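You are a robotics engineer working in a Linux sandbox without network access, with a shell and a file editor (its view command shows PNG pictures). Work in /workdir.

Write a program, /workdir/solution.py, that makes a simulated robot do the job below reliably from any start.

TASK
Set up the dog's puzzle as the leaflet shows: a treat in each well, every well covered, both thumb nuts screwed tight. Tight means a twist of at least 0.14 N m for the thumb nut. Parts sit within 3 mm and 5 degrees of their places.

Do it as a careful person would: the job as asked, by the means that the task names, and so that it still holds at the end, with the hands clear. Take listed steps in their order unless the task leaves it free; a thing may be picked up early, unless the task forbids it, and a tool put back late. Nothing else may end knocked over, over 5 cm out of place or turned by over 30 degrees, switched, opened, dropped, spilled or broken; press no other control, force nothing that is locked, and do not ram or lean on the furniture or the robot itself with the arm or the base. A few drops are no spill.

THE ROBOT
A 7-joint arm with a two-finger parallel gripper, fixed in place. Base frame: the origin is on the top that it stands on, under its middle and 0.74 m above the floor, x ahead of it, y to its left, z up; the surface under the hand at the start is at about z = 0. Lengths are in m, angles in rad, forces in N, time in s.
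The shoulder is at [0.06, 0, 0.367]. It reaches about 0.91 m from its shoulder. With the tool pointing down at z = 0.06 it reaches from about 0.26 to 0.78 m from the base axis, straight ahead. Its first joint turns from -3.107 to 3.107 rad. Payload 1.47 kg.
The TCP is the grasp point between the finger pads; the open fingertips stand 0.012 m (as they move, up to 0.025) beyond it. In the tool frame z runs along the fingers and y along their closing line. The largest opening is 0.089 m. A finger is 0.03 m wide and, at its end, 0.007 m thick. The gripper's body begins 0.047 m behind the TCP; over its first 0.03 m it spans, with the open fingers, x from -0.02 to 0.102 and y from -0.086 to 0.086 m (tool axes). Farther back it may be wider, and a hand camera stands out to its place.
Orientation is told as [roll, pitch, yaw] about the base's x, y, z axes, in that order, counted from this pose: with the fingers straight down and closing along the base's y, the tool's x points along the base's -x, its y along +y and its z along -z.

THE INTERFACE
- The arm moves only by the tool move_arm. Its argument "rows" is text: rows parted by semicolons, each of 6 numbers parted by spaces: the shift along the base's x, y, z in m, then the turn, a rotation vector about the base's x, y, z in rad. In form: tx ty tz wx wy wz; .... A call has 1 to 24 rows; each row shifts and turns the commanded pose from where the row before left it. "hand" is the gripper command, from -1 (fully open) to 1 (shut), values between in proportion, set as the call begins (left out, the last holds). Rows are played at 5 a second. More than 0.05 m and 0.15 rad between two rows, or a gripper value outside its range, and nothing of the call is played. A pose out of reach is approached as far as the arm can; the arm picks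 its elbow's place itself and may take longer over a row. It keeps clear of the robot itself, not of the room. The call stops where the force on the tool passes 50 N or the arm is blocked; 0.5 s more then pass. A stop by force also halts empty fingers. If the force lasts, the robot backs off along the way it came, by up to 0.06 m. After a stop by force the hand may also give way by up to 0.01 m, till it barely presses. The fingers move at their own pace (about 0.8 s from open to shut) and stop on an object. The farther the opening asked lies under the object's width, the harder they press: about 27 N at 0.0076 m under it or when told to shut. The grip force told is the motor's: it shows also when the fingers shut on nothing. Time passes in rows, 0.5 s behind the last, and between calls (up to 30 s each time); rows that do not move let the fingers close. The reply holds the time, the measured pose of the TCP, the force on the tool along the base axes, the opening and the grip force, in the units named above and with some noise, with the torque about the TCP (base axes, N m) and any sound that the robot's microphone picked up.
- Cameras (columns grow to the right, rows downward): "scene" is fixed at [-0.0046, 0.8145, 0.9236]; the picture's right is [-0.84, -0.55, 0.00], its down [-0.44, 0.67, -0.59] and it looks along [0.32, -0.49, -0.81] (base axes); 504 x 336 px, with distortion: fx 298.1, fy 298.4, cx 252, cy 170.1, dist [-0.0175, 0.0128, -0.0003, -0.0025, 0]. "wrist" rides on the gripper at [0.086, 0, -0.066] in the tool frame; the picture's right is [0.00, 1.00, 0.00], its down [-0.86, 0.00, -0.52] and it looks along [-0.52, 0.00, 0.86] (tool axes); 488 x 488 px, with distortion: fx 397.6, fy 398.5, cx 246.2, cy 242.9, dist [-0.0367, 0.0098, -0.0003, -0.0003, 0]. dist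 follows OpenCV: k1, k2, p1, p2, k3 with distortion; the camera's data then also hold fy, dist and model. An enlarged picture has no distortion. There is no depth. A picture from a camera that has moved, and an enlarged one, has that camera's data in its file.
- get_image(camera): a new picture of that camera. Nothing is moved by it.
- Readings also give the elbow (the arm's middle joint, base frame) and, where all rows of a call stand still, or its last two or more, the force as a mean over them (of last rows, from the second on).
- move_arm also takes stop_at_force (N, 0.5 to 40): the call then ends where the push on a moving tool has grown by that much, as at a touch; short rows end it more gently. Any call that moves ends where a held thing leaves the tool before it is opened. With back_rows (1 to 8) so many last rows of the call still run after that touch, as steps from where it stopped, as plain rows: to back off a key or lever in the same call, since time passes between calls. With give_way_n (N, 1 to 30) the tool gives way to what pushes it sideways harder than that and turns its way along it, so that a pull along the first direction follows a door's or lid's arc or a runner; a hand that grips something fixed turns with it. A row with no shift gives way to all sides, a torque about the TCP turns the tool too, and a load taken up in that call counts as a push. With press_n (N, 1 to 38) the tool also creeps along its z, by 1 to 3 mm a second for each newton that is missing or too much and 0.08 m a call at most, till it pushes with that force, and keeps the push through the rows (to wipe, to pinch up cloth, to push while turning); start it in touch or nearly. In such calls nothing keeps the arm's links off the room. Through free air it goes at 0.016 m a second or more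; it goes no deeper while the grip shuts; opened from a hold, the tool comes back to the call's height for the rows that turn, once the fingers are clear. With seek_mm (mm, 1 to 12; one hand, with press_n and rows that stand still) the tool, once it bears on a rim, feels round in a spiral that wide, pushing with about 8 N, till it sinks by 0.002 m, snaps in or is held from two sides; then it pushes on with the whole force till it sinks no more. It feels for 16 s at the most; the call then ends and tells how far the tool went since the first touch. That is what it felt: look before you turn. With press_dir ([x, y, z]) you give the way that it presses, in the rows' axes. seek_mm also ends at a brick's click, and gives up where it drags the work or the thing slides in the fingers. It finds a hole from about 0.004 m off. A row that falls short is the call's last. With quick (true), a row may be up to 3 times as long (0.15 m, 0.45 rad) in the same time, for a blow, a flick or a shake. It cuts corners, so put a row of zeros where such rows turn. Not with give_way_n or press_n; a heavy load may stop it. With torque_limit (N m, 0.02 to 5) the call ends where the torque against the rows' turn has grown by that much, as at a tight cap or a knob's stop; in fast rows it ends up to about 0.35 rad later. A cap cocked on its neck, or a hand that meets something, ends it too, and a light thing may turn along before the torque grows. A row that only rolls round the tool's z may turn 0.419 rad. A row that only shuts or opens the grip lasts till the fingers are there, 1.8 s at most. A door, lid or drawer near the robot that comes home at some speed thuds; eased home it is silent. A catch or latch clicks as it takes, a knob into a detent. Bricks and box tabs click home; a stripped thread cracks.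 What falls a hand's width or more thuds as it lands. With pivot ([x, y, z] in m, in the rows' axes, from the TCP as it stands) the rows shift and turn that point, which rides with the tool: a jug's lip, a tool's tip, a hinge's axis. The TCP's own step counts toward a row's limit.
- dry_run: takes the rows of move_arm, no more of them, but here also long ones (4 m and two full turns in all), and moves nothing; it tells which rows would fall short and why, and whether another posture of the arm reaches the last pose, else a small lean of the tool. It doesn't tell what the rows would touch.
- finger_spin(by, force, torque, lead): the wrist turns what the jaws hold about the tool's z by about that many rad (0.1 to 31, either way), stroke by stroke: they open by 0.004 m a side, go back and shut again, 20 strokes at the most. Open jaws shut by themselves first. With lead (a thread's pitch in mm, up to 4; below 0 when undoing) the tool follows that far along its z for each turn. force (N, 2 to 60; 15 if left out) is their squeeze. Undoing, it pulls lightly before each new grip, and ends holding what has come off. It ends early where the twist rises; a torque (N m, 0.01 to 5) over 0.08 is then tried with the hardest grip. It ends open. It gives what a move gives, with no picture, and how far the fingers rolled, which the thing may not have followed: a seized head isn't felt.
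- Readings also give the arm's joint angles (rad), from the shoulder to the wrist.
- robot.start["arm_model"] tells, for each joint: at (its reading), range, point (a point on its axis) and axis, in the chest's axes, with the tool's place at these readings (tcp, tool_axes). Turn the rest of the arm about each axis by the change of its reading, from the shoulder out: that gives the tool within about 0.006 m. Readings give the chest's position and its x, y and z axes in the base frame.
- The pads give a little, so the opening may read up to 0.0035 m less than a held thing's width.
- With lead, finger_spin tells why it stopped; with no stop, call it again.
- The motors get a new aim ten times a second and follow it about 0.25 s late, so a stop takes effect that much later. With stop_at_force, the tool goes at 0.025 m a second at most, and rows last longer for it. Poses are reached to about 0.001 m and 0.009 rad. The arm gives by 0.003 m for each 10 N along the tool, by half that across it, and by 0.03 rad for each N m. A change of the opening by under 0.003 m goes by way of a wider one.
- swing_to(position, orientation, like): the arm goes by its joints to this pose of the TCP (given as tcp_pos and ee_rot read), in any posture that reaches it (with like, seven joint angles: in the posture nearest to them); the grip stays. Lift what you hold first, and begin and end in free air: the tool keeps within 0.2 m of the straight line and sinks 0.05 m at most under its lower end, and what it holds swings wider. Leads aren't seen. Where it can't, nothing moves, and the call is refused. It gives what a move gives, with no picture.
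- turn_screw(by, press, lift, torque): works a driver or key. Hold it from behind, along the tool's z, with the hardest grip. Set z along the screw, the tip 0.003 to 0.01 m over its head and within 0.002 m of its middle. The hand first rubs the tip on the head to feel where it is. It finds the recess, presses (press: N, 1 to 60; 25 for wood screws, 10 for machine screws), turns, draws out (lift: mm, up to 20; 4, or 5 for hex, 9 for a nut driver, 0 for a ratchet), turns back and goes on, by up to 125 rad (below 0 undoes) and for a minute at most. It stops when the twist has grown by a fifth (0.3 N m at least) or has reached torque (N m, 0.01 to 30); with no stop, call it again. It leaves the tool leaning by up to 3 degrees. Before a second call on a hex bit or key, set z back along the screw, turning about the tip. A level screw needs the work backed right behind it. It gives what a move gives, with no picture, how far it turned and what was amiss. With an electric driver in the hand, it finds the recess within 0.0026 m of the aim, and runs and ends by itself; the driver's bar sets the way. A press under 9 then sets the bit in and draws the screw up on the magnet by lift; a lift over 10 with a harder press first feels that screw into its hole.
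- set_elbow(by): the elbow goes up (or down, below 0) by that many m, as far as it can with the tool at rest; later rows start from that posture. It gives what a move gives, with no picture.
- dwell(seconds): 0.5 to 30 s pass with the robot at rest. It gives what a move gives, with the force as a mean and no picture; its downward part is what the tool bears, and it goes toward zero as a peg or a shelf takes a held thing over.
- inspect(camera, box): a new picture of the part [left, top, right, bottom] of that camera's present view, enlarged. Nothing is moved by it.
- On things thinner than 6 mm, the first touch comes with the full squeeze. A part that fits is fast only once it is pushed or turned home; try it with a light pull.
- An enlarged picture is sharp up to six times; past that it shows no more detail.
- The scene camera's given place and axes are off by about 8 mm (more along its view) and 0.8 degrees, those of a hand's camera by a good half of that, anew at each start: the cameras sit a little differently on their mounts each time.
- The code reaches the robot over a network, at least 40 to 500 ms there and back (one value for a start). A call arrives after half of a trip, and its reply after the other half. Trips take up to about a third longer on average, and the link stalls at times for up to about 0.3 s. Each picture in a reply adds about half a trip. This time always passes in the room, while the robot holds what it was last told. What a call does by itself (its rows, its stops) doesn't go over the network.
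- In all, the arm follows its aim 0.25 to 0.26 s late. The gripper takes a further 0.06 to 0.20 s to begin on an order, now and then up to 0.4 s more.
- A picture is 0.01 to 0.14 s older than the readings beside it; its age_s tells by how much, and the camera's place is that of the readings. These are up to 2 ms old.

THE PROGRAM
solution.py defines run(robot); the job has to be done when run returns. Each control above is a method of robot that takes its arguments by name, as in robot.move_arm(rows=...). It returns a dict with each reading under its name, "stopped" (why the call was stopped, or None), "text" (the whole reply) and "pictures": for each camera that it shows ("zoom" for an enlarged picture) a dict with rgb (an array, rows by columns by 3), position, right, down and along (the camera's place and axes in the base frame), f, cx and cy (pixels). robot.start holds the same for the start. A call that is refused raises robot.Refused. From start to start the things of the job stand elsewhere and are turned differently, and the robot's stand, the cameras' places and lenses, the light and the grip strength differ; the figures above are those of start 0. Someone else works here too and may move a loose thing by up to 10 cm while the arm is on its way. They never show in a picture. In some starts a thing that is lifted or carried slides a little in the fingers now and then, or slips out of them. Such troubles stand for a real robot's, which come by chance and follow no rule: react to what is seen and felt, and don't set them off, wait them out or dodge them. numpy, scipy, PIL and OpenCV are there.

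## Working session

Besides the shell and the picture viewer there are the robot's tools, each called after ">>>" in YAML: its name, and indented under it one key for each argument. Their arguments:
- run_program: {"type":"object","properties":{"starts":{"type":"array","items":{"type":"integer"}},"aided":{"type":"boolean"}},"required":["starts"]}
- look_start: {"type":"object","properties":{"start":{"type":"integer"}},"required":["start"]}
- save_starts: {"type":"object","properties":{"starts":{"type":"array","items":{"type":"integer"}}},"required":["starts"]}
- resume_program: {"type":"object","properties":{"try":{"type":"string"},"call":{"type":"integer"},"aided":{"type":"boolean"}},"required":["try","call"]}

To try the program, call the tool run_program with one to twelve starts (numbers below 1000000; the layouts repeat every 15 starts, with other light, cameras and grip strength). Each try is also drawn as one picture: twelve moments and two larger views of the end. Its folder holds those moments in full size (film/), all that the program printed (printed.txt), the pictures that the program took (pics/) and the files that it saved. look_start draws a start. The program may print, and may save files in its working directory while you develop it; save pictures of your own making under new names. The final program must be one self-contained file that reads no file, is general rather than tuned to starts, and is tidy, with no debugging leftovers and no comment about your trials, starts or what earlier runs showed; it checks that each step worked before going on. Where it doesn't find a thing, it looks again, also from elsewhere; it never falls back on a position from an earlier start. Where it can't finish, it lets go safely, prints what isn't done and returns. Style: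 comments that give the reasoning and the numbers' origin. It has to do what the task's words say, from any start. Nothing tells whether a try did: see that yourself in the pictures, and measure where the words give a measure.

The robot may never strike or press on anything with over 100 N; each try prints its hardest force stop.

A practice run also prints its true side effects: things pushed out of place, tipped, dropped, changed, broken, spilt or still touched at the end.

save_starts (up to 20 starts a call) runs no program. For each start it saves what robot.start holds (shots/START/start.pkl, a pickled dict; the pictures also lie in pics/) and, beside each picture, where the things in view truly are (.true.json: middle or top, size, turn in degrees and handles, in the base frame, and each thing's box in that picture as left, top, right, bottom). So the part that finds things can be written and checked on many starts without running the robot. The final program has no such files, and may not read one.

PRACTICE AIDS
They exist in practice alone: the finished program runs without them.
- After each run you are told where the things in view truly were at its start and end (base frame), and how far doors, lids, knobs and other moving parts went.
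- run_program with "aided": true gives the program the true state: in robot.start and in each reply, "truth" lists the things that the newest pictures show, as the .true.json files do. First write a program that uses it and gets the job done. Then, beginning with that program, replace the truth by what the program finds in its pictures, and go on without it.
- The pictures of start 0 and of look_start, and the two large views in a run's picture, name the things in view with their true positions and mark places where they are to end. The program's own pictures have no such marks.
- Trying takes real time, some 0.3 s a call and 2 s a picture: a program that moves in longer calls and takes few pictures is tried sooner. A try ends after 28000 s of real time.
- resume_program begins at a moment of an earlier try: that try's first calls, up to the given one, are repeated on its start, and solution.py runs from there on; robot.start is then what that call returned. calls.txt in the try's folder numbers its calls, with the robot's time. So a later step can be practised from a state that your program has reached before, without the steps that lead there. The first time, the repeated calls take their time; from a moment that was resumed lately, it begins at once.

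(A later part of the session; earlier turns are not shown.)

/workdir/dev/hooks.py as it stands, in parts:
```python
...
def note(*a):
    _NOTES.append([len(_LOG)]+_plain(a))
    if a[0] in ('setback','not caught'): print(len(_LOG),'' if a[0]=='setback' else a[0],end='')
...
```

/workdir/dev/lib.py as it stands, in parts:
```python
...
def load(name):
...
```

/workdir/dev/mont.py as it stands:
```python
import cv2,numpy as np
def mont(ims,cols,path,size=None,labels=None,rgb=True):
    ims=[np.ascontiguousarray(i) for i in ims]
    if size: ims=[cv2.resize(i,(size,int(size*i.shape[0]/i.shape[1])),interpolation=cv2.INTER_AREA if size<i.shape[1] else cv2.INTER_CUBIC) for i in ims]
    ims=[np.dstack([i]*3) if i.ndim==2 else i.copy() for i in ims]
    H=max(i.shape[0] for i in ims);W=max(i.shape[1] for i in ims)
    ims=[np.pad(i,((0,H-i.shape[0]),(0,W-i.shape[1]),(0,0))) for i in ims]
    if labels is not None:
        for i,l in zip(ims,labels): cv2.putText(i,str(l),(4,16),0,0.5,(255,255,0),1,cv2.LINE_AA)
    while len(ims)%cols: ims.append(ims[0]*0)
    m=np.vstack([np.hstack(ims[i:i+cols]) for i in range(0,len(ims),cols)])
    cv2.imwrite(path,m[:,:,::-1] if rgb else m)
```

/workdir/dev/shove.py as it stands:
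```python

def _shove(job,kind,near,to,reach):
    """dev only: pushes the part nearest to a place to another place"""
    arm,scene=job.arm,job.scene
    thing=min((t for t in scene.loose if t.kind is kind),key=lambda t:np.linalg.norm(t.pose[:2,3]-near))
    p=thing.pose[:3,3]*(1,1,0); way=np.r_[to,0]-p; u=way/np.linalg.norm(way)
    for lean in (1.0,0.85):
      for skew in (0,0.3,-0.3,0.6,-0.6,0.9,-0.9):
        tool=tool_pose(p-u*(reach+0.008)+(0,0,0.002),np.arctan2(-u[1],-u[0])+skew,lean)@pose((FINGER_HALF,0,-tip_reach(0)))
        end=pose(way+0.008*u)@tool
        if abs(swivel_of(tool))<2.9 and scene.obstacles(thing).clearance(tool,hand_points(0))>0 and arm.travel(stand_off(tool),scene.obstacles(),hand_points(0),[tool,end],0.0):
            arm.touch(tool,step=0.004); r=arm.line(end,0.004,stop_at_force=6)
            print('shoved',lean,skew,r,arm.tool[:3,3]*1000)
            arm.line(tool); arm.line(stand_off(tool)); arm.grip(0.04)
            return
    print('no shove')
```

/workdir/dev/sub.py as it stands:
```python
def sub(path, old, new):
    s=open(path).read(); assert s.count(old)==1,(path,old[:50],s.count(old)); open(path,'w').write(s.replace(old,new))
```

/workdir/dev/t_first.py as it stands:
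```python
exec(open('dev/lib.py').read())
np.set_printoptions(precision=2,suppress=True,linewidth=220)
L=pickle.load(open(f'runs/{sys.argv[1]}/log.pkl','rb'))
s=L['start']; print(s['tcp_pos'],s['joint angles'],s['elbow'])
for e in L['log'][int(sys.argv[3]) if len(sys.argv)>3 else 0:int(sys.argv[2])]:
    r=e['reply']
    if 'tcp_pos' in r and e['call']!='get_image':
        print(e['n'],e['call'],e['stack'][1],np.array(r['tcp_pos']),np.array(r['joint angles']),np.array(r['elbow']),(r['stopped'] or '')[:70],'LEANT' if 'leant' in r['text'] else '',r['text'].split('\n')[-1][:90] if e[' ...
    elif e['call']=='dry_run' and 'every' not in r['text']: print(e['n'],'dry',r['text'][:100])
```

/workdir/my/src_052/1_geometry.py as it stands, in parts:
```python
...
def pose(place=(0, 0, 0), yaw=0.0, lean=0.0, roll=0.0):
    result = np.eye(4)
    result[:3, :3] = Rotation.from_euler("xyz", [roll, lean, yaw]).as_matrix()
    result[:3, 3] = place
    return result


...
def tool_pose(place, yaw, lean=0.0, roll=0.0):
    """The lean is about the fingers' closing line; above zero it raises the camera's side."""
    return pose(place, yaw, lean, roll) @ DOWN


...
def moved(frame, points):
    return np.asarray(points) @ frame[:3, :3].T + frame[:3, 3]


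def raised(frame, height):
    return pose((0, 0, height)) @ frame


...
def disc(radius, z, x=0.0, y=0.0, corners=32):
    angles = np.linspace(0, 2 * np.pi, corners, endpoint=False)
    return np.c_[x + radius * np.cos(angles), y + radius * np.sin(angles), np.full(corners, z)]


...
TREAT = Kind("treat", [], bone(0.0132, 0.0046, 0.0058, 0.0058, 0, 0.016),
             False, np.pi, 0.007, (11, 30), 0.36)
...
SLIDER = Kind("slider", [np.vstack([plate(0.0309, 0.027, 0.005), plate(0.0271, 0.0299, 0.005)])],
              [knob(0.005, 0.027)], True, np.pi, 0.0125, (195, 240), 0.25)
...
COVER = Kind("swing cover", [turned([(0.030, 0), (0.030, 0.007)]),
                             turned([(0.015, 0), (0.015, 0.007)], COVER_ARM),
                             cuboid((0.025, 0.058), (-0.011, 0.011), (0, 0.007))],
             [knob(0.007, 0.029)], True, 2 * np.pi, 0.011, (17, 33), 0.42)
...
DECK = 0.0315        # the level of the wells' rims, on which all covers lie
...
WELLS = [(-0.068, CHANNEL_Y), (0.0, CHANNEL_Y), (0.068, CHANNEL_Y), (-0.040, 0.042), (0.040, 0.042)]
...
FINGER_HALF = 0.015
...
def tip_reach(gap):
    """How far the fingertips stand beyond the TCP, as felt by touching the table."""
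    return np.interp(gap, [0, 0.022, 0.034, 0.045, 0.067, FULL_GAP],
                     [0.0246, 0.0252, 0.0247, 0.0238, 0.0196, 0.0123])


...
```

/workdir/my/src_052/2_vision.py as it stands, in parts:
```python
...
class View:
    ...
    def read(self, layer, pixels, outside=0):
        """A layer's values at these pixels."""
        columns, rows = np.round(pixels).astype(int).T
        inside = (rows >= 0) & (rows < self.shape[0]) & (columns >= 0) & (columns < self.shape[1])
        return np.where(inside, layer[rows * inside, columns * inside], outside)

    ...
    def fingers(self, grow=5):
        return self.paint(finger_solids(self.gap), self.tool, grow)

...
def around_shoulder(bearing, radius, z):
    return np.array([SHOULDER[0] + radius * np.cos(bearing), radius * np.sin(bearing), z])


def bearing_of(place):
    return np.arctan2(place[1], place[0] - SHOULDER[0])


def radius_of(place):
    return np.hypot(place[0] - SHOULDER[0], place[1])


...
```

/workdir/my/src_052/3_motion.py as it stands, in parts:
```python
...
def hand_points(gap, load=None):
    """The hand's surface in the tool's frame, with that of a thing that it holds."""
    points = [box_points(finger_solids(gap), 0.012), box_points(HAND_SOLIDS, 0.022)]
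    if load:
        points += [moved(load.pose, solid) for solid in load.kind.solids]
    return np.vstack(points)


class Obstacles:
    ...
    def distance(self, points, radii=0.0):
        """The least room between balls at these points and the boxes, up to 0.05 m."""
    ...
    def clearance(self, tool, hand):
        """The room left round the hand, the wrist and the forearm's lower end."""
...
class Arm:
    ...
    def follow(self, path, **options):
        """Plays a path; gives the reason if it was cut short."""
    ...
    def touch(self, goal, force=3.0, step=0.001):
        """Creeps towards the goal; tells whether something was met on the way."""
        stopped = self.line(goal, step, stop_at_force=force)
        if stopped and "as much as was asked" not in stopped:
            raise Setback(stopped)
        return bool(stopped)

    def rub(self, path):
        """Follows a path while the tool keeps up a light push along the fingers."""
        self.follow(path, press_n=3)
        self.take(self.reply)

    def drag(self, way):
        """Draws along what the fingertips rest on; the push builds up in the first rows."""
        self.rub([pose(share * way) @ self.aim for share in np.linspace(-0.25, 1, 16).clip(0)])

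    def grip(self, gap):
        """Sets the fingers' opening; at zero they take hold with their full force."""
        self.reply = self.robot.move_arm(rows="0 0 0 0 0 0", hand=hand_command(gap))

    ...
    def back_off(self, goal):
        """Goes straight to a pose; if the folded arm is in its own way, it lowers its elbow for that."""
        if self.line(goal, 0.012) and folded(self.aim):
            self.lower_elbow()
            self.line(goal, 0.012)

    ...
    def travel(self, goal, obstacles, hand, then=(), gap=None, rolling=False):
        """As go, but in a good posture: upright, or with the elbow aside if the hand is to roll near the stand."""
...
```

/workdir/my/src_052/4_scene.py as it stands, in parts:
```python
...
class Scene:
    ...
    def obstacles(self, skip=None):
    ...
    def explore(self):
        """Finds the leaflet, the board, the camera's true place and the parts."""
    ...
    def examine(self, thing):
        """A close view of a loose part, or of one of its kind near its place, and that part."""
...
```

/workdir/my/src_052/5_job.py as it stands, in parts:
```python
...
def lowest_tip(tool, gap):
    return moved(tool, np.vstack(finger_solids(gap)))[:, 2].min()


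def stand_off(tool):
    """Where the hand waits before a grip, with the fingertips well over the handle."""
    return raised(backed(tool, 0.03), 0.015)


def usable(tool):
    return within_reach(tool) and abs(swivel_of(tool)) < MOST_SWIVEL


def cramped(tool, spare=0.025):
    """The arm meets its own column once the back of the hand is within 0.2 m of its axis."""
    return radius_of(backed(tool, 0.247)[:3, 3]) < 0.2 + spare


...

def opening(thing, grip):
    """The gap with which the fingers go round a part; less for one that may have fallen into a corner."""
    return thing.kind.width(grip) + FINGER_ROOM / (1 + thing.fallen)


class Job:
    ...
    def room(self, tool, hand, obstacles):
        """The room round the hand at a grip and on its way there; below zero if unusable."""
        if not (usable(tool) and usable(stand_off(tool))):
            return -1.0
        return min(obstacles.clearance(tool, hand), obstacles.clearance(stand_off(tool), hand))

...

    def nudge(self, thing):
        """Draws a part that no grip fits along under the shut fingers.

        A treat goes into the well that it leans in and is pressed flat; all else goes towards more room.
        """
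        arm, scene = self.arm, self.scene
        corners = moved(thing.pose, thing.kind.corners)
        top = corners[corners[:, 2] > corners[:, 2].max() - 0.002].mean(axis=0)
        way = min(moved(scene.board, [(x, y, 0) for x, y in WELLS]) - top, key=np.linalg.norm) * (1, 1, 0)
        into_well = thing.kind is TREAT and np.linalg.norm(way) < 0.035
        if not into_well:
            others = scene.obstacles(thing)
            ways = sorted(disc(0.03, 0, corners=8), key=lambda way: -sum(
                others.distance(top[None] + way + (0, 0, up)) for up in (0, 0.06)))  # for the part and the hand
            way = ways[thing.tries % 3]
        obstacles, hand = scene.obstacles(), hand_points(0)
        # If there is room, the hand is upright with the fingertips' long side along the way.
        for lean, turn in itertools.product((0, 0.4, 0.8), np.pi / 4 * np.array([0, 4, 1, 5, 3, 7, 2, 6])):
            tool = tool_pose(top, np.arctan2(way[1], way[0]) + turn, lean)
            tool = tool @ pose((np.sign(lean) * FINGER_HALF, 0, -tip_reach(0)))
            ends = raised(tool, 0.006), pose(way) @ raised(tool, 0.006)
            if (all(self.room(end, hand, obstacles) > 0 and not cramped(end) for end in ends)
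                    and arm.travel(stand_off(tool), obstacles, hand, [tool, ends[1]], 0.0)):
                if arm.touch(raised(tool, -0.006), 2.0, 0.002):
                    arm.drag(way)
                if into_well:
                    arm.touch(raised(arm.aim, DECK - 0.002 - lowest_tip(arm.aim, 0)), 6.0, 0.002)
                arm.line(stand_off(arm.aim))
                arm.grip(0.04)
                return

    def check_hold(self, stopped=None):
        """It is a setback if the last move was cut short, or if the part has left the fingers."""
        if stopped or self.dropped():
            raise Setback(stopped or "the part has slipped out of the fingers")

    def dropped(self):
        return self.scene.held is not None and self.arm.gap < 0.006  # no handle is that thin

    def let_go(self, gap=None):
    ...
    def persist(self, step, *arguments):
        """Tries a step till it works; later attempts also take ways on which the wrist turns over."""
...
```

>>> run_program:
  starts: [350,345,349]
  aided: true

```text
start 350: the program ran to its end; ended at 1291 s after 584 calls; force stops 0; side effects: none; picture: runs/053_start350/film.png
truly, at the start (base frame, m): puzzle board middle [0.224, -0.267, 0.025], turned -167.0 degrees; bone treat middle [0.397, 0.136, 0.008], turned -110.0 degrees; bone treat middle [0.159, -0.059, 0.008], turned -33.0 degrees; bone treat middle [0.295, 0.092, 0.008], turned 9.0 degrees; bone treat middle [0.314, -0.001, 0.012], turned -95.0 degrees; bone treat middle [0.479, -0.131, 0.008], turned -11.0 degrees; puzzle slider middle [0.246, -0.504, 0.014], turned -60.0 degrees; swing cover middle [0.182, -0.774, 0.015], turned 140.0 degrees; puzzle slider middle [0.442, -0.229, 0.014], turned 26.0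 degrees; swing cover middle [0.498, -0.631, 0.015], turned 30.0 degrees; bone block middle [0.385, -0.457, 0.016], turned -50.0 degrees; thumb nut middle [0.494, 0.05, 0.008], turned -98.0 degrees; thumb nut middle [0.489, 0.172, 0.008], turned 136.0 degrees; dog puzzle leaflet middle [0.624, -0.25, 0.133], turned -90.0 degrees; treat tray middle [0.305, -0.05, 0.005], turned -90.0 degrees
truly, at the end (base frame, m): puzzle board middle [0.223, -0.265, 0.025], turned -167.0 degrees; puzzle slider middle [0.28, -0.209, 0.046], turned 13.0 degrees; swing cover middle [0.169, -0.321, 0.047], turned 13.0 degrees; puzzle slider middle [0.148, -0.239, 0.046], turned 13.0 degrees; swing cover middle [0.296, -0.293, 0.047], turned -167.0 degrees; bone block middle [0.213, -0.224, 0.048], turned 13.0 degrees; thumb nut middle [0.335, -0.283, 0.049], turned -72.0 degrees; thumb nut middle [0.13, -0.33, 0.049], turned 112.0 degrees; treat tray middle [0.305, -0.05, 0.005], turned -90.0 degrees; dog puzzle leaflet middle [0.624, -0.25, 0.133], turned -90.0 degrees
145 Setback: the arm fell short.
304 Setback: the right slider does not go into its place.
The puzzle is set up.

start 345: the program ran to its end; ended at 1158 s after 513 calls; force stops 0; side effects: none; picture: runs/053_start345/film.png
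truly, at the start (base frame, m): puzzle board middle [0.3, 0.297, 0.025], turned -89.0 degrees; bone treat middle [0.223, 0.683, 0.008], turned 106.0 degrees; bone treat middle [0.155, 0.23, 0.008], turned 106.0 degrees; bone treat middle [0.222, 0.552, 0.012], turned 90.0 degrees; bone treat middle [0.157, 0.383, 0.008], turned -61.0 degrees; bone treat middle [0.144, 0.493, 0.008], turned 103.0 degrees; puzzle slider middle [0.449, -0.118, 0.014], turned 28.0 degrees; swing cover middle [0.179, -0.131, 0.015], turned 22.0 degrees; puzzle slider middle [0.212, 0.048, 0.014], turned 122.0 degrees; swing cover middle [0.411, 0.042, 0.015], turned 57.0 degrees; bone block middle [0.463, 0.222, 0.016], turned -95.0 degrees; thumb nut middle [0.418, 0.679, 0.008], turned -134.0 degrees; thumb nut middle [0.476, 0.461, 0.008], turned -92.0 degrees; treat tray middle [0.313, 0.533, 0.005], turned -90.0 degrees
truly, at the end (base frame, m): puzzle board middle [0.3, 0.296, 0.025], turned -89.0 degrees; puzzle slider middle [0.258, 0.227, 0.046], turned 91.0 degrees; swing cover middle [0.343, 0.233, 0.047], turned 91.0 degrees; puzzle slider middle [0.256, 0.363, 0.046], turned 91.0 degrees; swing cover middle [0.34, 0.362, 0.047], turned -89.0 degrees; bone block middle [0.258, 0.296, 0.048], turned -89.0 degrees; thumb nut middle [0.344, 0.192, 0.049], turned -79.0 degrees; thumb nut middle [0.34, 0.402, 0.049], turned -17.0 degrees; treat tray middle [0.313, 0.533, 0.005], turned -90.0 degrees; dog puzzle leaflet middle [0.621, 0.376, 0.133], turned -90.0 degrees
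71 Setback: the arm fell short.
The puzzle is set up.

start 349: the program ran to its end; ended at 1219 s after 545 calls; force stops 0; side effects: none; picture: runs/053_start349/film.png
truly, at the start (base frame, m): puzzle board middle [0.431, 0.123, 0.025], turned -40.0 degrees; bone treat middle [0.593, 0.009, 0.008], turned 46.0 degrees; bone treat middle [0.337, -0.043, 0.008], turned 67.0 degrees; bone treat middle [0.61, 0.263, 0.012], turned 137.0 degrees; bone treat middle [0.642, 0.052, 0.008], turned -106.0 degrees; puzzle slider middle [0.175, 0.108, 0.014], turned -7.0 degrees; swing cover middle [0.142, -0.15, 0.015], turned -146.0 degrees; puzzle slider middle [0.247, 0.002, 0.014], turned 79.0 degrees; swing cover middle [0.181, -0.281, 0.015], turned 108.0 degrees; bone block middle [0.29, -0.164, 0.016], turned -114.0 degrees; thumb nut middle [0.737, 0.355, 0.008], turned -124.0 degrees; thumb nut middle [0.783, 0.322, 0.008], turned -61.0 degrees; treat tray middle [0.589, 0.283, 0.005], turned -139.0 degrees
truly, at the end (base frame, m): puzzle board middle [0.431, 0.122, 0.025], turned -41.0 degrees; puzzle slider middle [0.454, 0.046, 0.046], turned -40.0 degrees; swing cover middle [0.408, 0.196, 0.047], turned -41.0 degrees; puzzle slider middle [0.351, 0.134, 0.046], turned 139.0 degrees; swing cover middle [0.507, 0.112, 0.047], turned 139.0 degrees; bone block middle [0.403, 0.09, 0.048], turned -41.0 degrees; thumb nut middle [0.379, 0.222, 0.049], turned 8.0 degrees; thumb nut middle [0.538, 0.085, 0.049], turned 19.0 degrees; treat tray middle [0.589, 0.283, 0.005], turned -139.0 degrees; dog puzzle leaflet middle [0.681, -0.112, 0.133], turned -135.0 degrees
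224 Setback: stopped in row 2: the held thing left the tool; the commanded pose is now the measured one.
The puzzle is set up.
```

```bash
cd /workdir && python3 dev/t_first.py 053_start350 150 130; echo; python3 dev/t_first.py 053_start345 76 60; python3 - <<'E'
import pickle
for r,n in (('053_start350',145),('053_start345',71)):
    L=pickle.load(open(f'/workdir/runs/{r}/log.pkl','rb'))
    e=L['log'][n-1]; print(e['stack'], e['reply']['text'][:700]); print(e['args']['rows'][-300:])
E
```

```text
[0.4248, -0.2487, 0.3036] [-0.663, -0.066, 0.063, 2.185, 0.005, 1.023, 2.538] [0.0906, -0.018, 0.6624]
131 move_arm line [ 0.21 -0.23  0.06] [-0.26  0.27 -0.46  2.83  1.02  0.14 -1.95] [ 0.17 -0.05  0.64]   
132 move_arm let_go [ 0.21 -0.23  0.06] [-0.26  0.27 -0.46  2.83  1.02  0.15 -1.96] [ 0.17 -0.06  0.64]   
133 move_arm line [ 0.21 -0.23  0.1 ] [-0.39 -0.06 -0.62  2.94 -0.12  0.25 -1.13] [ 0.07 -0.04  0.66]   
135 set_elbow travel [ 0.21 -0.23  0.1 ] [-0.39 -0.06 -0.62  2.94 -0.12  0.25 -1.13] [ 0.07 -0.04  0.66]   chest axes: [[1.0, 0.0, 0.0], [0.0, 1.0, 0.0], [0.0, 0.0, 1.0]]
137 move_arm go [ 0.14 -0.1   0.17] [-0.66 -0.91 -1.05  3.07 -0.43  1.19 -2.15] [-0.14  0.1   0.57]   
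139 set_elbow travel [ 0.14 -0.1   0.17] [-0.89 -0.72 -0.69  3.09 -0.12  1.12 -2.4 ] [-0.07  0.11  0.61]   chest axes: [[1.0, 0.0, 0.0], [0.0, 1.0, 0.0], [0.0, 0.0, 1.0]]
141 move_arm go [ 0.33 -0.19  0.13] [-0.27  0.07 -0.32  2.6  -0.1   0.65 -0.37] [ 0.12 -0.03  0.66]   
142 move_arm go [ 0.17 -0.07  0.07] [-0.24  0.01 -0.32  3.02  0.02  0.56  0.  ] [ 0.11 -0.03  0.66]   
144 move_arm line [ 0.17 -0.07  0.07] [-0.24  0.   -0.32  3.02  0.01  0.57  0.  ] [ 0.1  -0.03  0.66]   
145 move_arm line [ 0.16 -0.06  0.04] [-0.25  0.21 -0.22  3.02  0.24  0.38 -0.14] [ 0.16 -0.04  0.64]   
147 move_arm go [ 0.3  -0.23  0.15] [-0.25 -0.12 -0.61  2.76  0.35  0.49 -1.78] [ 0.06 -0.03  0.67]   
148 move_arm go [ 0.14 -0.09  0.17] [-0.84 -0.73 -0.72  3.09 -0.14  1.11 -2.38] [-0.08  0.1   0.61]   
150 set_elbow travel [ 0.14 -0.09  0.17] [-0.86 -0.72 -0.7   3.09 -0.12  1.11 -2.4 ] [-0.07  0.1   0.62]   chest axes: [[1.0, 0.0, 0.0], [0.0, 1.0, 0.0], [0.0, 0.0, 1.0]]

[0.1245, 0.453, 0.3068] [1.326, -0.017, 0.103, 2.121, 0.002, 1.038, -1.714] [0.0664, 0.0484, 0.6587]
62 move_arm go [0.16 0.22 0.17] [ 1.08 -0.6  -0.14  3.11  0.48  0.56 -1.64] [ 0.01 -0.11  0.64]   
64 dry would fall short: row 23 (row 23: the arm would meet the robot's body; short by 0.016 m and 0.0 rad;
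65 dry would fall short: row 23 (row 23: the arm would meet the robot's body; short by 0.013 m and 0.0 rad;
67 move_arm go [0.19 0.3  0.12] [ 0.67  0.01  0.5   2.76 -0.05  0.36  0.85] [0.08 0.05 0.66]   
68 move_arm go [0.15 0.23 0.08] [ 0.62  0.04  0.49  3.01 -0.23  0.1   1.05] [0.09 0.05 0.66]   
70 move_arm line [0.15 0.23 0.08] [ 0.61  0.05  0.51  3.   -0.2   0.1   1.02] [0.1  0.05 0.66]   
71 move_arm line [0.15 0.23 0.05] [ 1.05  0.23 -0.07  2.94 -0.69 -0.03  1.39] [0.12 0.1  0.64]   
72 set_elbow travel [0.15 0.23 0.05] [ 1.05  0.23 -0.07  2.94 -0.69 -0.03  1.39] [0.12 0.1  0.64]   chest axes: [[1.0, 0.0, 0.0], [0.0, 1.0, 0.0], [0.0, 0.0, 1.0]]
74 move_arm go [0.16 0.23 0.17] [ 1.62 -0.78 -1.03  3.09 -0.66  0.57 -0.86] [ 0.11 -0.18  0.59]   
75 move_arm go [0.16 0.22 0.17] [ 1.69 -0.84 -1.12  3.04 -0.63  0.68 -1.1 ] [ 0.13 -0.2   0.58]   
['follow', 'line', 'touch', 'pick', 'fetch'] time: 239.0
tcp_pos: [0.1639, -0.0628, 0.0411]
ee_rot: [0.0, -0.449, 2.566]
wrist_force: [-0.2, 0.4, 0.0]
torque: [0.04, -0.01, -0.01]
finger_gap: 0.0373
grasp_force: 0.0
joint angles: [-0.253, 0.206, -0.216, 3.016, 0.237, 0.38, -0.14]
elbow: [0.1627, -0.0401, 0.6413]
out of reach, approached as far as the arm can: row 13 (row 13: the arm would meet the robot's body; short by 0.003 m and 0.0 rad)
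joints allow a turn about the tool's z of: [0.0, -1.222]
chest position: [0.0001, -0.0001, 0.367]
chest axes: [[1.0, 0.0, 0.0], [0.0, 1.0, 0.0], [0.0, 0.0, 1.0]]
 -0.000039; -0.000727 0.000488 -0.002796 0.000006 0.000009 -0.000039; -0.000727 0.000488 -0.002796 0.000006 0.000009 -0.000039; -0.000727 0.000488 -0.002796 0.000006 0.000009 -0.000039; -0.000727 0.000488 -0.002796 0.000006 0.000009 -0.000039; -0.000727 0.000488 -0.002796 0.000006 0.000009 -0.000039
['follow', 'line', 'touch', 'pick', 'fetch'] time: 98.8
tcp_pos: [0.1546, 0.2302, 0.0494]
ee_rot: [0.002, -0.005, -2.852]
wrist_force: [0.0, 0.3, -0.5]
torque: [0.0, -0.03, 0.02]
finger_gap: 0.054
grasp_force: 0.0
joint angles: [1.051, 0.23, -0.066, 2.937, -0.695, -0.026, 1.391]
elbow: [0.1223, 0.1007, 0.6393]
out of reach, approached as far as the arm can: row 12 (row 12: the arm would meet the robot's body; short by 0.003 m and 0.0 rad)
joints allow a turn about the tool's z of: [0.0, -0.698]
chest position: [-0.0001, 0.0, 0.3669]
chest axes: [[1.0, 0.0, 0.0], [0.0, 1.0, 0.0], [0.0, 0.0, 1.0]]
 -0.000028; 0.000004 0.000009 -0.002819 0.000035 -0.000044 -0.000028; 0.000004 0.000009 -0.002819 0.000035 -0.000044 -0.000028; 0.000004 0.000009 -0.002819 0.000035 -0.000044 -0.000028; 0.000004 0.000009 -0.002819 0.000035 -0.000044 -0.000028; 0.000004 0.000009 -0.002819 0.000035 -0.000044 -0.000028
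```

```bash
cd /workdir && python3 dev/show.py 053_start350 270 345 | cut -c1-190
```

```text
272 rim 1
272 measure slider [ 441.7 -228.9   -0. ][-0.  -0.  26.4] [s1.0/m0.3 s0.68/m0.96]
273 elbow [-0.   0.1 -0.5  2.6 -0.6  0.3  1.2] [-0.   0.1 -0.5  2.6 -0.6  0.3  1.2] [ 0.1  0.3 -1.3] None
275 grip slider [-0.  -0.  37.6][180.   0. -75.] True
276 rim 1
276 measure slider [ 442.1 -229.    -0. ][-0.  -0.  26.3] [s0.99/m0.31 s0.54/m1.02]
279 closed 0.0228 0.02395 27.7 [0.3 -0.4 0.9]
283 held slider [ 0.   0.3 38.5][  -0.     0.  -104.7] s0.99/m0.37 [ 0.2 -0.  38.4][   0.1    0.  -105.1]
283 track [ 224.  -267.5    0.4][   0.    -0.  -166.7] s0.97/m0.36
285 held slider [ 0.3  0.  37.9][   0.     0.  -104.9] s0.97/m0.32 [ 0.2 -0.  38.4][   0.1    0.  -105.1]
285 track [ 224.3 -267.7    0.4][   0.    -0.  -166.7] s0.94/m0.56
287 lowered [ 0.6 -1.  11.5] [-1.5 -0.1 1.3] stopped in row 4: the force on the tool changed by as much as was aske
289 lowered [ 0.6  0.4 11.4] [-0.7 -0.1 0.3] stopped in row 5: the force on the tool changed by as much as was aske
291 lowered [1.  0.5 3.9] [1 -1.7 -1.2] stopped in row 12: the force on the tool changed by as much as was ask
293 lowered [-0.6 -0.2 10.6] [-0.8 0.3 -0.6] stopped in row 6: the force on the tool changed by as much as was aske
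295 lowered [-0.9 -0.1  9.3] [0.3 0 -0.6] stopped in row 7: the force on the tool changed by as much as was aske
297 lowered [ 0.2 -0.7  9.2] [-0.3 -0.1 -1.1] stopped in row 7: the force on the tool changed by as much as was aske
299 lowered [ 0.6 -0.2  8.5] [-0.1 -0.4 0] stopped in row 7: the force on the tool changed by as much as was aske
301 lowered [ 0.9 -0.4  7.1] [0.6 -0.5 0.3] stopped in row 8: the force on the tool changed by as much as was aske
303 lowered [ 0.4 -0.1  7.1] [-0.1 0 -0.8] stopped in row 9: the force on the tool changed by as much as was aske
304 setback the right slider does not go into its place
307 held slider [-0.  -0.  38.3][  -0.1    0.  -105.6] s0.78/m0.64 [ 0.2 -0.  38.4][   0.1    0.  -105.1]
312 elbow [-1.   0.2 -0.7  2.8  0.5  0.3 -0.6] [-1.   0.2 -0.7  2.8  0.5  0.3 -0.6] [ 1.7 -0.2 -0.3] None
315 rim 1
315 measure slider [ -12.4 -310.9   -0. ][  0.    0.  164.2] [s1.0/m0.33 s0.77/m0.95]
316 elbow [-1.4 -0.4 -0.7  3.  -0.6  0.1  0.1] [-1.6 -0.4 -0.3  3.1  0.   0.1 -0.3] [ 1.3 -2.3  1. ] None
318 grip slider [-0.  -0.  37.6][180.   0. 105.] True
319 rim 1
319 measure slider [ -12.6 -311.3   -0. ][ -0.    0.  164.4] [s1.0/m0.38 s0.62/m1.02]
322 closed 0.0229 0.02395 27.9 [0.7 -0.5 0.8]
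326 held slider [ 1.8  0.2 37.1][ 0.1 -0.1 74.9] s1.0/m0.41 [ 1.6  0.  37.2][-0.   0.  74.9]
326 track [ 223.9 -267.4    0.4][   0.    -0.  -166.7] s0.95/m0.4
328 held slider [ 2.  -0.  36.9][ 0.1 -0.  74.6] s0.97/m0.34 [ 1.6  0.  37.2][-0.   0.  74.9]
328 track [ 224.4 -267.8    0.4][   0.    -0.  -166.7] s0.92/m0.58
330 lowered [0.2 0.2 0.3] [0 -0.1 0.2] stopped in row 15: the force on the tool changed by as much as was ask
333 track [ 224.3 -267.4    0.4][   0.    -0.  -166.7] s0.96/m0.34
333 fitted right slider [-67.7   0.1  -0. ][0. 0. 0.] s0.99/m0.33 0.9142
338 pushed [67.7  0.   0. ] [ 1.3 -0.6  0.6] [-0.1 0.4 0] None
341 track [ 224.1 -267.7    0.4][   0.    -0.  -166.7] s0.99/m0.28
341 fitted right slider [-0.8  0.  -0. ][-0.  -0.   0.1] s1.0/m0.23 0.7833
344 rim 1
344 measure bone block [ 384.9 -456.9   -0. ][ -0.    0.  129.8] [s1.0/m0.26]
```

```bash
cd /workdir && sed -n 1,135p src/2_vision.py; grep -n "^def \|^class " src/2_vision.py | sed -n 1,60p | tr '\n' ';'
```

```text
# ----------------------------------------------------------------------------------- vision
TABLE_GREEN = np.array([0.82, 1.0, 0.80])  # the table's colour in neutral light
WOOD_HUE = (30, 44)


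class Camera:
    """What is learnt about the hand's camera during the job."""

    def __init__(self, start):
        self.mount = inverse(reading_pose(start)) @ camera_pose(start["pictures"]["wrist"])
        self.gains = np.ones(3)

    def balance(self, views):
        """Takes out the colour cast, by the table that fills much of these views."""
        pixels = np.vstack([view.rgb[::4, ::4].reshape(-1, 3) for view in views]).astype(float)
        red, green, blue = pixels.T
        table = pixels[(green > 0.545 * (red + blue)) & (green > 0.98 * red) & (green > 50)]
        if len(table):
            colour = np.median(table, axis=0)
            self.gains = TABLE_GREEN / colour * colour[1]
        for view in views:
            view.develop()


def reading_pose(reply):
    roll, pitch, yaw = reply["ee_rot"]
    return tool_pose(reply["tcp_pos"], yaw, pitch, roll)


def camera_pose(picture):
    result = pose(picture["position"])
    axes = np.array([picture["right"], picture["down"], picture["along"]]).T
    result[:3, :3] = Rotation.from_matrix(axes).as_matrix()
    return result


class View:
    """One picture of the hand's camera.

    It is placed by the tool's reading, in which the arm is also steered: the camera's place
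    as told with the picture differs from that by about a millimetre.
    """

    def __init__(self, picture, camera, tool, gap):
        self.camera, self.tool, self.gap = camera, tool, gap
        self.rgb = np.asarray(picture["rgb"])
        self.shape = self.rgb.shape[:2]
        self.focal = np.array([picture["f"], picture.get("fy", picture["f"])])
        # cx and cy count from the picture's corner, array indices from a pixel's middle.
        self.centre = np.array([picture["cx"], picture["cy"]]) - 0.5
        self.dist = np.array(picture.get("dist", np.zeros(5)), float)
        self.develop()

    def develop(self):
        smooth = cv2.GaussianBlur((self.rgb * self.camera.gains).astype(np.float32), (0, 0), 0.8)
        self.smooth = smooth
        hue, self.saturation, self.value = cv2.split(cv2.cvtColor(smooth, cv2.COLOR_RGB2HSV))
        self.hue = (hue + 90) % 360 - 90
        red, green, blue = cv2.split(smooth)
        self.table = (green > 0.545 * (red + blue) + 1) & (np.abs(red - blue) < 0.2 * green)
        # Shares of colour ignore shadows; the offsets keep the grain of dark pixels down.
        self.chroma = smooth / (smooth.sum(axis=2, keepdims=True) + 20)
        self.log = np.log(smooth + 10)

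    @property
    def pose(self):
        return self.tool @ self.camera.mount

    def pixels(self, points):
        """Where points given in the camera's frame show."""
        x, y = np.clip(points[:, :2] / np.maximum(points[:, 2:], 0.005), -3, 3).T
        k1, k2, p1, p2, k3 = self.dist
        r2 = np.minimum(x * x + y * y, 1.5)  # beyond the picture the lens model does not hold
        radial = 1 + r2 * (k1 + r2 * (k2 + r2 * k3))
        bent = np.c_[x * radial + 2 * p1 * x * y + p2 * (r2 + 2 * x * x),
                     y * radial + 2 * p2 * x * y + p1 * (r2 + 2 * y * y)]
        return bent * self.focal + self.centre

    def project(self, points):
        return self.pixels(moved(inverse(self.pose), points))

    def on_level(self, pixels, z):
        """The points at height z that these pixels show."""
        flat = (np.reshape(pixels, (-1, 1, 2)) - self.centre) / self.focal
        flat = cv2.undistortPoints(flat, np.eye(3), self.dist)[:, 0]
        rays = np.c_[flat, np.ones(len(flat))] @ self.pose[:3, :3].T
        eye = self.pose[:3, 3]
        return eye + rays * ((z - eye[2]) / np.minimum(rays[:, 2:], -0.05))

    def read(self, layer, pixels, outside=0):
        """A layer's values at these pixels."""
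        columns, rows = np.round(pixels).astype(int).T
        inside = (rows >= 0) & (rows < self.shape[0]) & (columns >= 0) & (columns < self.shape[1])
        return np.where(inside, layer[rows * inside, columns * inside], outside)

    def paint(self, solids, frame=np.eye(4), grow=0):
        """The pixels that these solids cover, with a rim of so many more."""
        mask = np.zeros(self.shape, np.uint8)
        to_camera = inverse(self.pose) @ frame
        for solid in solids:
            corners = moved(to_camera, solid)
            if corners[:, 2].max() > 0.02:
                hull = cv2.convexHull(np.round(self.pixels(corners) * 8).astype(np.int32))
                cv2.fillConvexPoly(mask, hull, 1, shift=3)
        return grown(mask, grow)

    def fingers(self, grow=5):
        return self.paint(finger_solids(self.gap), self.tool, grow)

    def coloured(self, hue, saturation):
        return ((self.hue > hue[0]) & (self.hue < hue[1]) & (self.saturation > saturation)
                & (self.value > 14))

    def table_top(self):
        """The table with whatever stands on it: the hull of its green."""
        green = cv2.erode(self.table.astype(np.uint8), np.ones((5, 5), np.uint8))
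        _, labels, stats, _ = cv2.connectedComponentsWithStats(green)
        areas = stats[1:, cv2.CC_STAT_AREA]
        mask = np.zeros(self.shape, np.uint8)
        if len(areas) and areas.max() > 500:
            large = np.isin(labels, 1 + np.flatnonzero(areas > 0.05 * areas.max()))
            cv2.fillConvexPoly(mask, cv2.convexHull(cv2.findNonZero(large.astype(np.uint8))), 1)
        return grown(mask, 4)


def grown(mask, by):
    kernel = cv2.getStructuringElement(cv2.MORPH_ELLIPSE, (2 * by + 1, 2 * by + 1))
    return cv2.dilate(mask.astype(np.uint8), kernel) > 0


def patches(mask, least):
    """The connected patches of a mask, the largest first, without thin fringes of colour."""
    opened = cv2.morphologyEx(mask.astype(np.uint8), cv2.MORPH_OPEN, np.ones((3, 3), np.uint8))
    _, labels, stats, _ = cv2.connectedComponentsWithStats(opened)
7:class Camera:;26:def reading_pose(reply):;31:def camera_pose(picture):;38:class View:;127:def grown(mask, by):;132:def patches(mask, least):;140:def centroid(mask):;145:def outline(view, solids, to_camera):;163:class Sight:;228:class PartSight(Sight):;261:class LeafletSight(Sight):;273:class Fit:;279:def refine(sights, to_camera, spread, reaches, tolerance=1.3):;314:def shifted(frame, values):;321:def fit_pose(sights, guess, spread, reaches, tolerance=1.3):;331:def flat(shift, turn, height=FIXED):;336:def rough_pose(view, patch, kind, z, hidden):;355:def crossing(views, masks):;367:def hole_votes(views, frame):;379:def tumbled_pose(sights, masks, ground):;410:def shade_fits(view, patch, kind):;417:def spot_parts(view, hidden):;433:def board_patch(view, hidden):;440:def paper_and_print(view):;451:def find_leaflet(views):;488:def table_value(view):;492:def around_shoulder(bearing, radius, z):;496:def bearing_of(place):;500:def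 radius_of(place):;504:def board_guesses(view, patch):;
```

```bash
cd /workdir && python3 - <<'E'
import re
s=open('src/2_vision.py').read()
i=s.index('def shade_fits'); j=s.index('def spot_parts'); k=s.index('\ndef ',j+10)
print(s[min(i,j):k])
E
cat dev/under2.py; cat dev/under.py
```

```text
def shade_fits(view, patch, kind):
    """Treats and covers share their hue, but a cover is either stronger in colour or aglare."""
    strong = np.median(view.saturation[patch]) > 0.72
    light = np.median(view.value[patch]) / table_value(view)
    return {TREAT: not strong and light < 1.35, COVER: strong or light > 1}.get(kind, True)


def spot_parts(view, hidden):
    """The parts that lie on the table in this view, roughly placed."""
    hidden = hidden | view.fingers()
    allowed = view.table_top() & ~hidden
    things = []
    for kind in KINDS:
        for patch in patches(view.coloured(kind.hue, kind.saturation) & allowed, 25):
            place = view.on_level(centroid(patch), 0.01)[0]
            size = view.paint(kind.solids, pose((*place[:2], 0))).sum()
            if shade_fits(view, patch, kind) and 0.3 * size < patch.sum() < 1.8 * size:
                thing = rough_pose(view, patch, kind, 0.0, hidden)
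                thing.match *= min(1.0, patch.sum() / (0.7 * size))  # less if partly hidden
                things.append(thing)
    return [thing for thing in things if thing.match > 0.3]


def _do(self):
    self.scene.explore()
    _shove(self,SLIDER,(0.175,0.108),(0.08,0.139),0.032)
    self.scene.loose=[t for t in self.scene.loose if np.linalg.norm(t.pose[:2,3]-(0.175,0.108))>0.03]
    self.scene.search(SLIDER)
Job.do=_do

def _search(self,kind):
    if self.missing(kind)<=0: return
    arm=self.arm
    for place,sw,lean,d in (((0.09,0.16,0.01),0,-0.5,0.3),((0.09,0.16,0.01),-1.2,-0.5,0.26),((-0.03,0.18,0.01),-0.5,-0.5,0.3),((0.1,-0.1,0.01),0,-0.5,0.3),((0.13,0.15,0.085),-1.0,0.1,0.26),((0.13,0.15,0.085),0.3,0.0,0.26)):
        try:
            v=self.look_at(np.array(place),d,sw,lean)
            print(v.n,to_polar(v.tool)*100,[(t.kind.name,t.pose[:2,3]*1000,round(float(t.match),2)) for t in self.notice(v)])
        except Setback as e: print('no',e)
    self.look_at(np.array((0.09,0.16,0.01)),0.26,-1.2,-0.5)
    for yaw in (0,0.4,-0.4):
      for lean in (0.9,1.1):
        out=[]
        for x in (0.16,0.13,0.11,0.09,0.07,0.03):
            tool=tool_pose((x,0.139,0.008),yaw,lean)@pose((FINGER_HALF,0,-tip_reach(0)))
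            path=polar_path([arm.polar,to_polar(raised(backed(tool,0.1),0.05))])+straight_path(raised(backed(tool,0.1),0.05),tool,0.01)
            out.append((x,arm.reaches(path),round(1000*float(self.obstacles().clearance(tool,hand_points(0)))),arm.turns_over(path)))
        print(yaw,lean,round(float(swivel_of(tool)),1),out)
    raise Stuck('probe')
Scene.search=_search
```

```bash
cd /workdir && python3 - <<'E'
exec(open('dev/lib.py').read())
for lean in (0.4,0.6,0.7,0.8,0.9,1.0,1.1,1.2,1.3):
    best=0
    for r in np.arange(0.7,1,0.002):
        tool=tool_pose(around_shoulder(0,r,0.007),np.pi,lean)@pose((FINGER_HALF,0,-tip_reach(0)))
        if usable(tool): best=r
    print(lean,round(best,3), round(moved(tool,hand_points(0)[hand_points(0)[:,2]<0])[:,2].min(),3))
E
```

```text
0.4 0.79 0.031
0.6 0.822 0.029
0.7 0.834 0.027
0.8 0.842 0.025
0.9 0.846 0.023
1.0 0.846 0.021
1.1 0.842 0.01
1.2 0.838 -0.001
1.3 0.848 -0.013
```

```bash
cd /workdir && python3 - <<'E'
exec(open('dev/sub.py').read())
s=open('src/5_job.py').read()
i=s.index('    def nudge(self, thing):'); j=s.index('    def check_hold(')
new='''    def nudge(self, thing):
        """Draws a part that no grip fits along under the shut fingers.

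        A treat goes into the well that it leans in and is pressed flat; all else goes towards
        more room, or in from the edge of the reach.
        """
        arm, scene = self.arm, self.scene
        corners = moved(thing.pose, thing.kind.corners)
        top = corners[corners[:, 2] > corners[:, 2].max() - 0.002].mean(axis=0)
        way = min(moved(scene.board, [(x, y, 0) for x, y in WELLS]) - top, key=np.linalg.norm) * (1, 1, 0)
        into_well = thing.kind is TREAT and np.linalg.norm(way) < 0.035
        others, hand = scene.obstacles(thing), hand_points(0)

        def merit(way):  # the room for the part, and for the hand ahead of it
            return (others.distance(top[None] + way) + others.distance(top[None] + 2 * way + (0, 0, 0.06))
                    - max(0, radius_of(top + way) - 0.7))

        if not into_well:
            way = sorted(disc(0.03, 0, corners=12), key=merit)[-1 - (thing.tries + 1) % 3]
        holds = [top] if thing.fallen else [top, leading_edge(thing, way)]
        # If there is room, the hand is upright with the fingertips' long side along the way.
        turns = sorted(np.arange(16) * np.pi / 8, key=lambda turn: abs(np.sin(turn)))
        for lean, hold, turn in itertools.product((0, 0.4, 0.7, 0.95), holds, turns):
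            tool = tool_pose(hold, np.arctan2(way[1], way[0]) + turn, lean)
            tool = tool @ pose((np.sign(lean) * FINGER_HALF, 0, -tip_reach(0)))
            start, end = raised(tool, 0.006), pose(way) @ raised(tool, 0.006)
            if (all(self.room(at, hand, others) > 0 and not cramped(at) for at in (start, end))
                    and scene.obstacles().clearance(start, hand) > -0.003  # the part itself needs no margin
                    and arm.travel(stand_off(tool), scene.obstacles(), hand, [start, tool, end], 0.0)):
                if arm.touch(start, 2.0, 0.003) or arm.touch(raised(tool, -0.006), 2.0, 0.002):
                    arm.drag(way)
                if into_well:
                    arm.touch(raised(arm.aim, DECK - 0.002 - lowest_tip(arm.aim, 0)), 6.0, 0.002)
                note("nudged", hold, way, lean, turn, arm.tool[:3, 3] - tool[:3, 3], arm.reply["stopped"])
                arm.back_off(stand_off(arm.aim))
                arm.grip(0.04)
                return

'''
open('src/5_job.py','w').write(s[:i]+new+s[j:])
sub('src/5_job.py','''def opening(thing, grip):''','''def leading_edge(thing, way):
    """The place on an upright part's upper faces that lies farthest that way, 6 mm in from their rim."""
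    faces = [moved(thing.pose, solid[solid[:, 2] == solid[:, 2].max()]) for solid in thing.kind.solids]
    face = max(faces, key=lambda face: (face @ way).max())
    corner = face[np.argmax(face @ way)]
    inward = face.mean(axis=0) - corner
    return corner + inward * min(1, 0.006 / np.linalg.norm(inward))


def opening(thing, grip):''')
sub('src/3_motion.py','''keeps up a light push along the fingers."""
        self.follow(path, press_n=3)''','''keeps up a light push downward."""
        self.follow(path, press_n=3, press_dir=[0, 0, -1])''')
E
cat > dev/far.py <<'E'

def _do(self):
    sc=self.scene
    sc.explore()
    for s in sc.slots:
        if s.kind is TREAT: s.lying,s.done=s.pose,True
    far=max((t for t in sc.loose if t.kind in (COVER,)),key=lambda t:radius_of(t.pose[:3,3]))
    near=min((t for t in sc.loose if t.kind in (SLIDER,)),key=lambda t:radius_of(t.pose[:3,3]))
    if radius_of(far.pose[:3,3])>0.7:
        far,_=sc.examine(far)
        p=far.pose[:3,3]; kind=far.kind
        _shove(self,kind,p[:2],around_shoulder(bearing_of(p),0.862,0)[:2],0.033)
    else:
        near=min((t for t in sc.loose if t.kind is SLIDER),key=lambda t:np.linalg.norm(t.pose[:2,3]-(0.175,0.108)))
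        near,_=sc.examine(near); kind=SLIDER
        _shove(self,kind,near.pose[:2,3],(0.105,0.135),0.034)
    for s in sc.slots:
        if s.kind is kind: self.persist(self.fill,s)
Job.do=_do
E
sed -i 's/for lean in (1.0,0.85):/for lean in (0.9,1.0,0.8):/' dev/shove.py; cat dev/shove.py dev/far.py > dev/x.py; ./mk.sh dev dev/x.py
python3 - <<'E'
import json,glob,numpy as np
for n in range(15):
    for f in glob.glob(f'/workdir/shots/{n}/pics/*scene.true.json'):
        for t in json.load(open(f))['things']:
            if t['name']=='swing cover':
                c=np.array(t['centre'][:2])-(0.06,0); b=np.degrees(np.arctan2(c[1],c[0]))
                if np.linalg.norm(c)>0.72: print(n,round(np.linalg.norm(c),3),round((t['yaw']-b+180)%360-180))
E
```

```text
1 0.737 -118
2 0.797 -149
2 0.74 -161
5 0.784 -139
5 0.768 85
6 0.764 23
8 0.736 42
9 0.793 -3
10 0.759 -13
11 0.807 163
12 0.737 -41
12 0.766 40
13 0.823 -5
```

>>> run_program:
  starts: [11,4]
  aided: true

```text
start 11: the program ran to its end; ended at 335 s after 175 calls; force stops 0; side effects: none; picture: runs/054_start11/film.png
truly, at the start (base frame, m): puzzle board middle [0.436, 0.342, 0.025], turned 92.0 degrees; bone treat middle [0.093, 0.458, 0.008], turned 26.0 degrees; bone treat middle [0.127, 0.229, 0.012], turned 171.0 degrees; bone treat middle [0.27, 0.131, 0.008], turned 146.0 degrees; bone treat middle [0.274, 0.324, 0.008], turned -179.0 degrees; bone treat middle [0.284, 0.396, 0.008], turned 147.0 degrees; puzzle slider middle [0.595, 0.085, 0.014], turned 71.0 degrees; swing cover middle [0.738, 0.161, 0.015], turned -154.0 degrees; puzzle slider middle [0.624, 0.302, 0.014], turned 98.0 degrees; swing cover middle [0.729, 0.452, 0.015], turned -163.0 degrees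; bone block middle [0.582, 0.43, 0.016], turned 75.0 degrees; thumb nut middle [-0.06, 0.365, 0.008], turned 126.0 degrees; thumb nut middle [0.155, 0.439, 0.008], turned 105.0 degrees; treat tray middle [0.104, 0.251, 0.005], turned 12.0 degrees; dog puzzle leaflet middle [0.377, 0.605, 0.133], turned -2.0 degrees
truly, at the end (base frame, m): puzzle board middle [0.436, 0.342, 0.025], turned 92.0 degrees; bone treat middle [0.093, 0.458, 0.008], turned 26.0 degrees; bone treat middle [0.127, 0.229, 0.012], turned 171.0 degrees; bone treat middle [0.27, 0.131, 0.008], turned 146.0 degrees; bone treat middle [0.274, 0.324, 0.008], turned -179.0 degrees; bone treat middle [0.284, 0.396, 0.008], turned 147.0 degrees; puzzle slider middle [0.595, 0.085, 0.014], turned 71.0 degrees; swing cover middle [0.397, 0.275, 0.047], turned 92.0 degrees; puzzle slider middle [0.624, 0.302, 0.014], turned 98.0 degrees; swing cover middle [0.772, 0.557, 0.015], turned 172.0 degrees; bone block middle [0.582, 0.43, 0.016], turned 75.0 degrees; thumb nut middle [-0.06, 0.365, 0.008], turned 126.0 degrees; thumb nut middle [0.155, 0.439, 0.008], turned 105.0 degrees
shoved 0.9 0 None [733.6 463.9  28.4]
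59 Setback: the swing cover cannot be reached.
65 Setback: the swing cover cannot be reached.
78 Setback: the swing cover cannot be reached.
105 Setback: the swing cover has been moved.
114 Setback: the swing cover cannot be reached.
120 Setback: the swing cover cannot be reached.
126 Setback: the swing cover cannot be reached.
132 Setback: the swing cover cannot be reached.
138 Setback: the swing cover cannot be reached.
144 Setback: the swing cover cannot be reached.
150 Setback: the swing cover cannot be reached.
156 Setback: the swing cover cannot be reached.
162 Setback: the swing cover cannot be reached.
168 Setback: the swing cover cannot be reached.
174 Setback: the swing cover cannot be reached.
Stopped: the swing cover cannot be reached. Not done: left slider, right slider, bone block, right swing cover, left thumb nut, right thumb nut

start 4: the program ran to its end; ended at 470 s after 261 calls; force stops 0; side effects: none; picture: runs/054_start4/film.png
truly, at the start (base frame, m): puzzle board middle [0.431, 0.123, 0.025], turned -40.0 degrees; bone treat middle [0.593, 0.009, 0.008], turned 46.0 degrees; bone treat middle [0.337, -0.043, 0.008], turned 67.0 degrees; bone treat middle [0.61, 0.263, 0.012], turned 137.0 degrees; bone treat middle [0.642, 0.052, 0.008], turned -106.0 degrees; bone treat middle [0.385, -0.12, 0.008], turned -108.0 degrees; puzzle slider middle [0.175, 0.108, 0.014], turned -7.0 degrees; swing cover middle [0.142, -0.15, 0.015], turned -146.0 degrees; puzzle slider middle [0.247, 0.002, 0.014], turned 79.0 degrees; swing cover middle [0.181, -0.281, 0.015], turned 108.0 degrees; bone block middle [0.29, -0.164, 0.016], turned -114.0 degrees; thumb nut middle [0.737, 0.355, 0.008], turned -124.0 degrees;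 thumb nut middle [0.783, 0.322, 0.008], turned -61.0 degrees; dog puzzle leaflet middle [0.681, -0.112, 0.133], turned -135.0 degrees
truly, at the end (base frame, m): puzzle board middle [0.431, 0.123, 0.025], turned -40.0 degrees; bone treat middle [0.593, 0.009, 0.008], turned 46.0 degrees; bone treat middle [0.337, -0.043, 0.008], turned 67.0 degrees; bone treat middle [0.61, 0.263, 0.012], turned 137.0 degrees; bone treat middle [0.642, 0.052, 0.008], turned -106.0 degrees; bone treat middle [0.385, -0.12, 0.008], turned -108.0 degrees; puzzle slider middle [0.099, 0.113, 0.014], turned 1.0 degrees; puzzle slider middle [0.351, 0.134, 0.046], turned 139.0 degrees; bone block middle [0.29, -0.164, 0.016], turned -114.0 degrees; thumb nut middle [0.737, 0.355, 0.008], turned -124.0 degrees; thumb nut middle [0.783, 0.322, 0.008], turned -61.0 degrees
shoved 0.9 0 None [145.2 119.4  29. ]
58 Setback: the slider has been moved.
141 Setback: the slider cannot be reached.
155 Setback: the slider cannot be reached.
163 Setback: the slider cannot be reached.
173 Setback: the slider cannot be reached.
187 Setback: the slider cannot be reached.
198 Setback: the slider cannot be reached.
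204 Setback: the slider cannot be reached.
218 Setback: the slider cannot be reached.
229 Setback: the slider cannot be reached.
235 Setback: the slider cannot be reached.
249 Setback: the slider cannot be reached.
260 Setback: the slider cannot be reached.
Stopped: the slider cannot be reached. Not done: right slider, bone block, left swing cover, right swing cover, left thumb nut, right thumb nut
```

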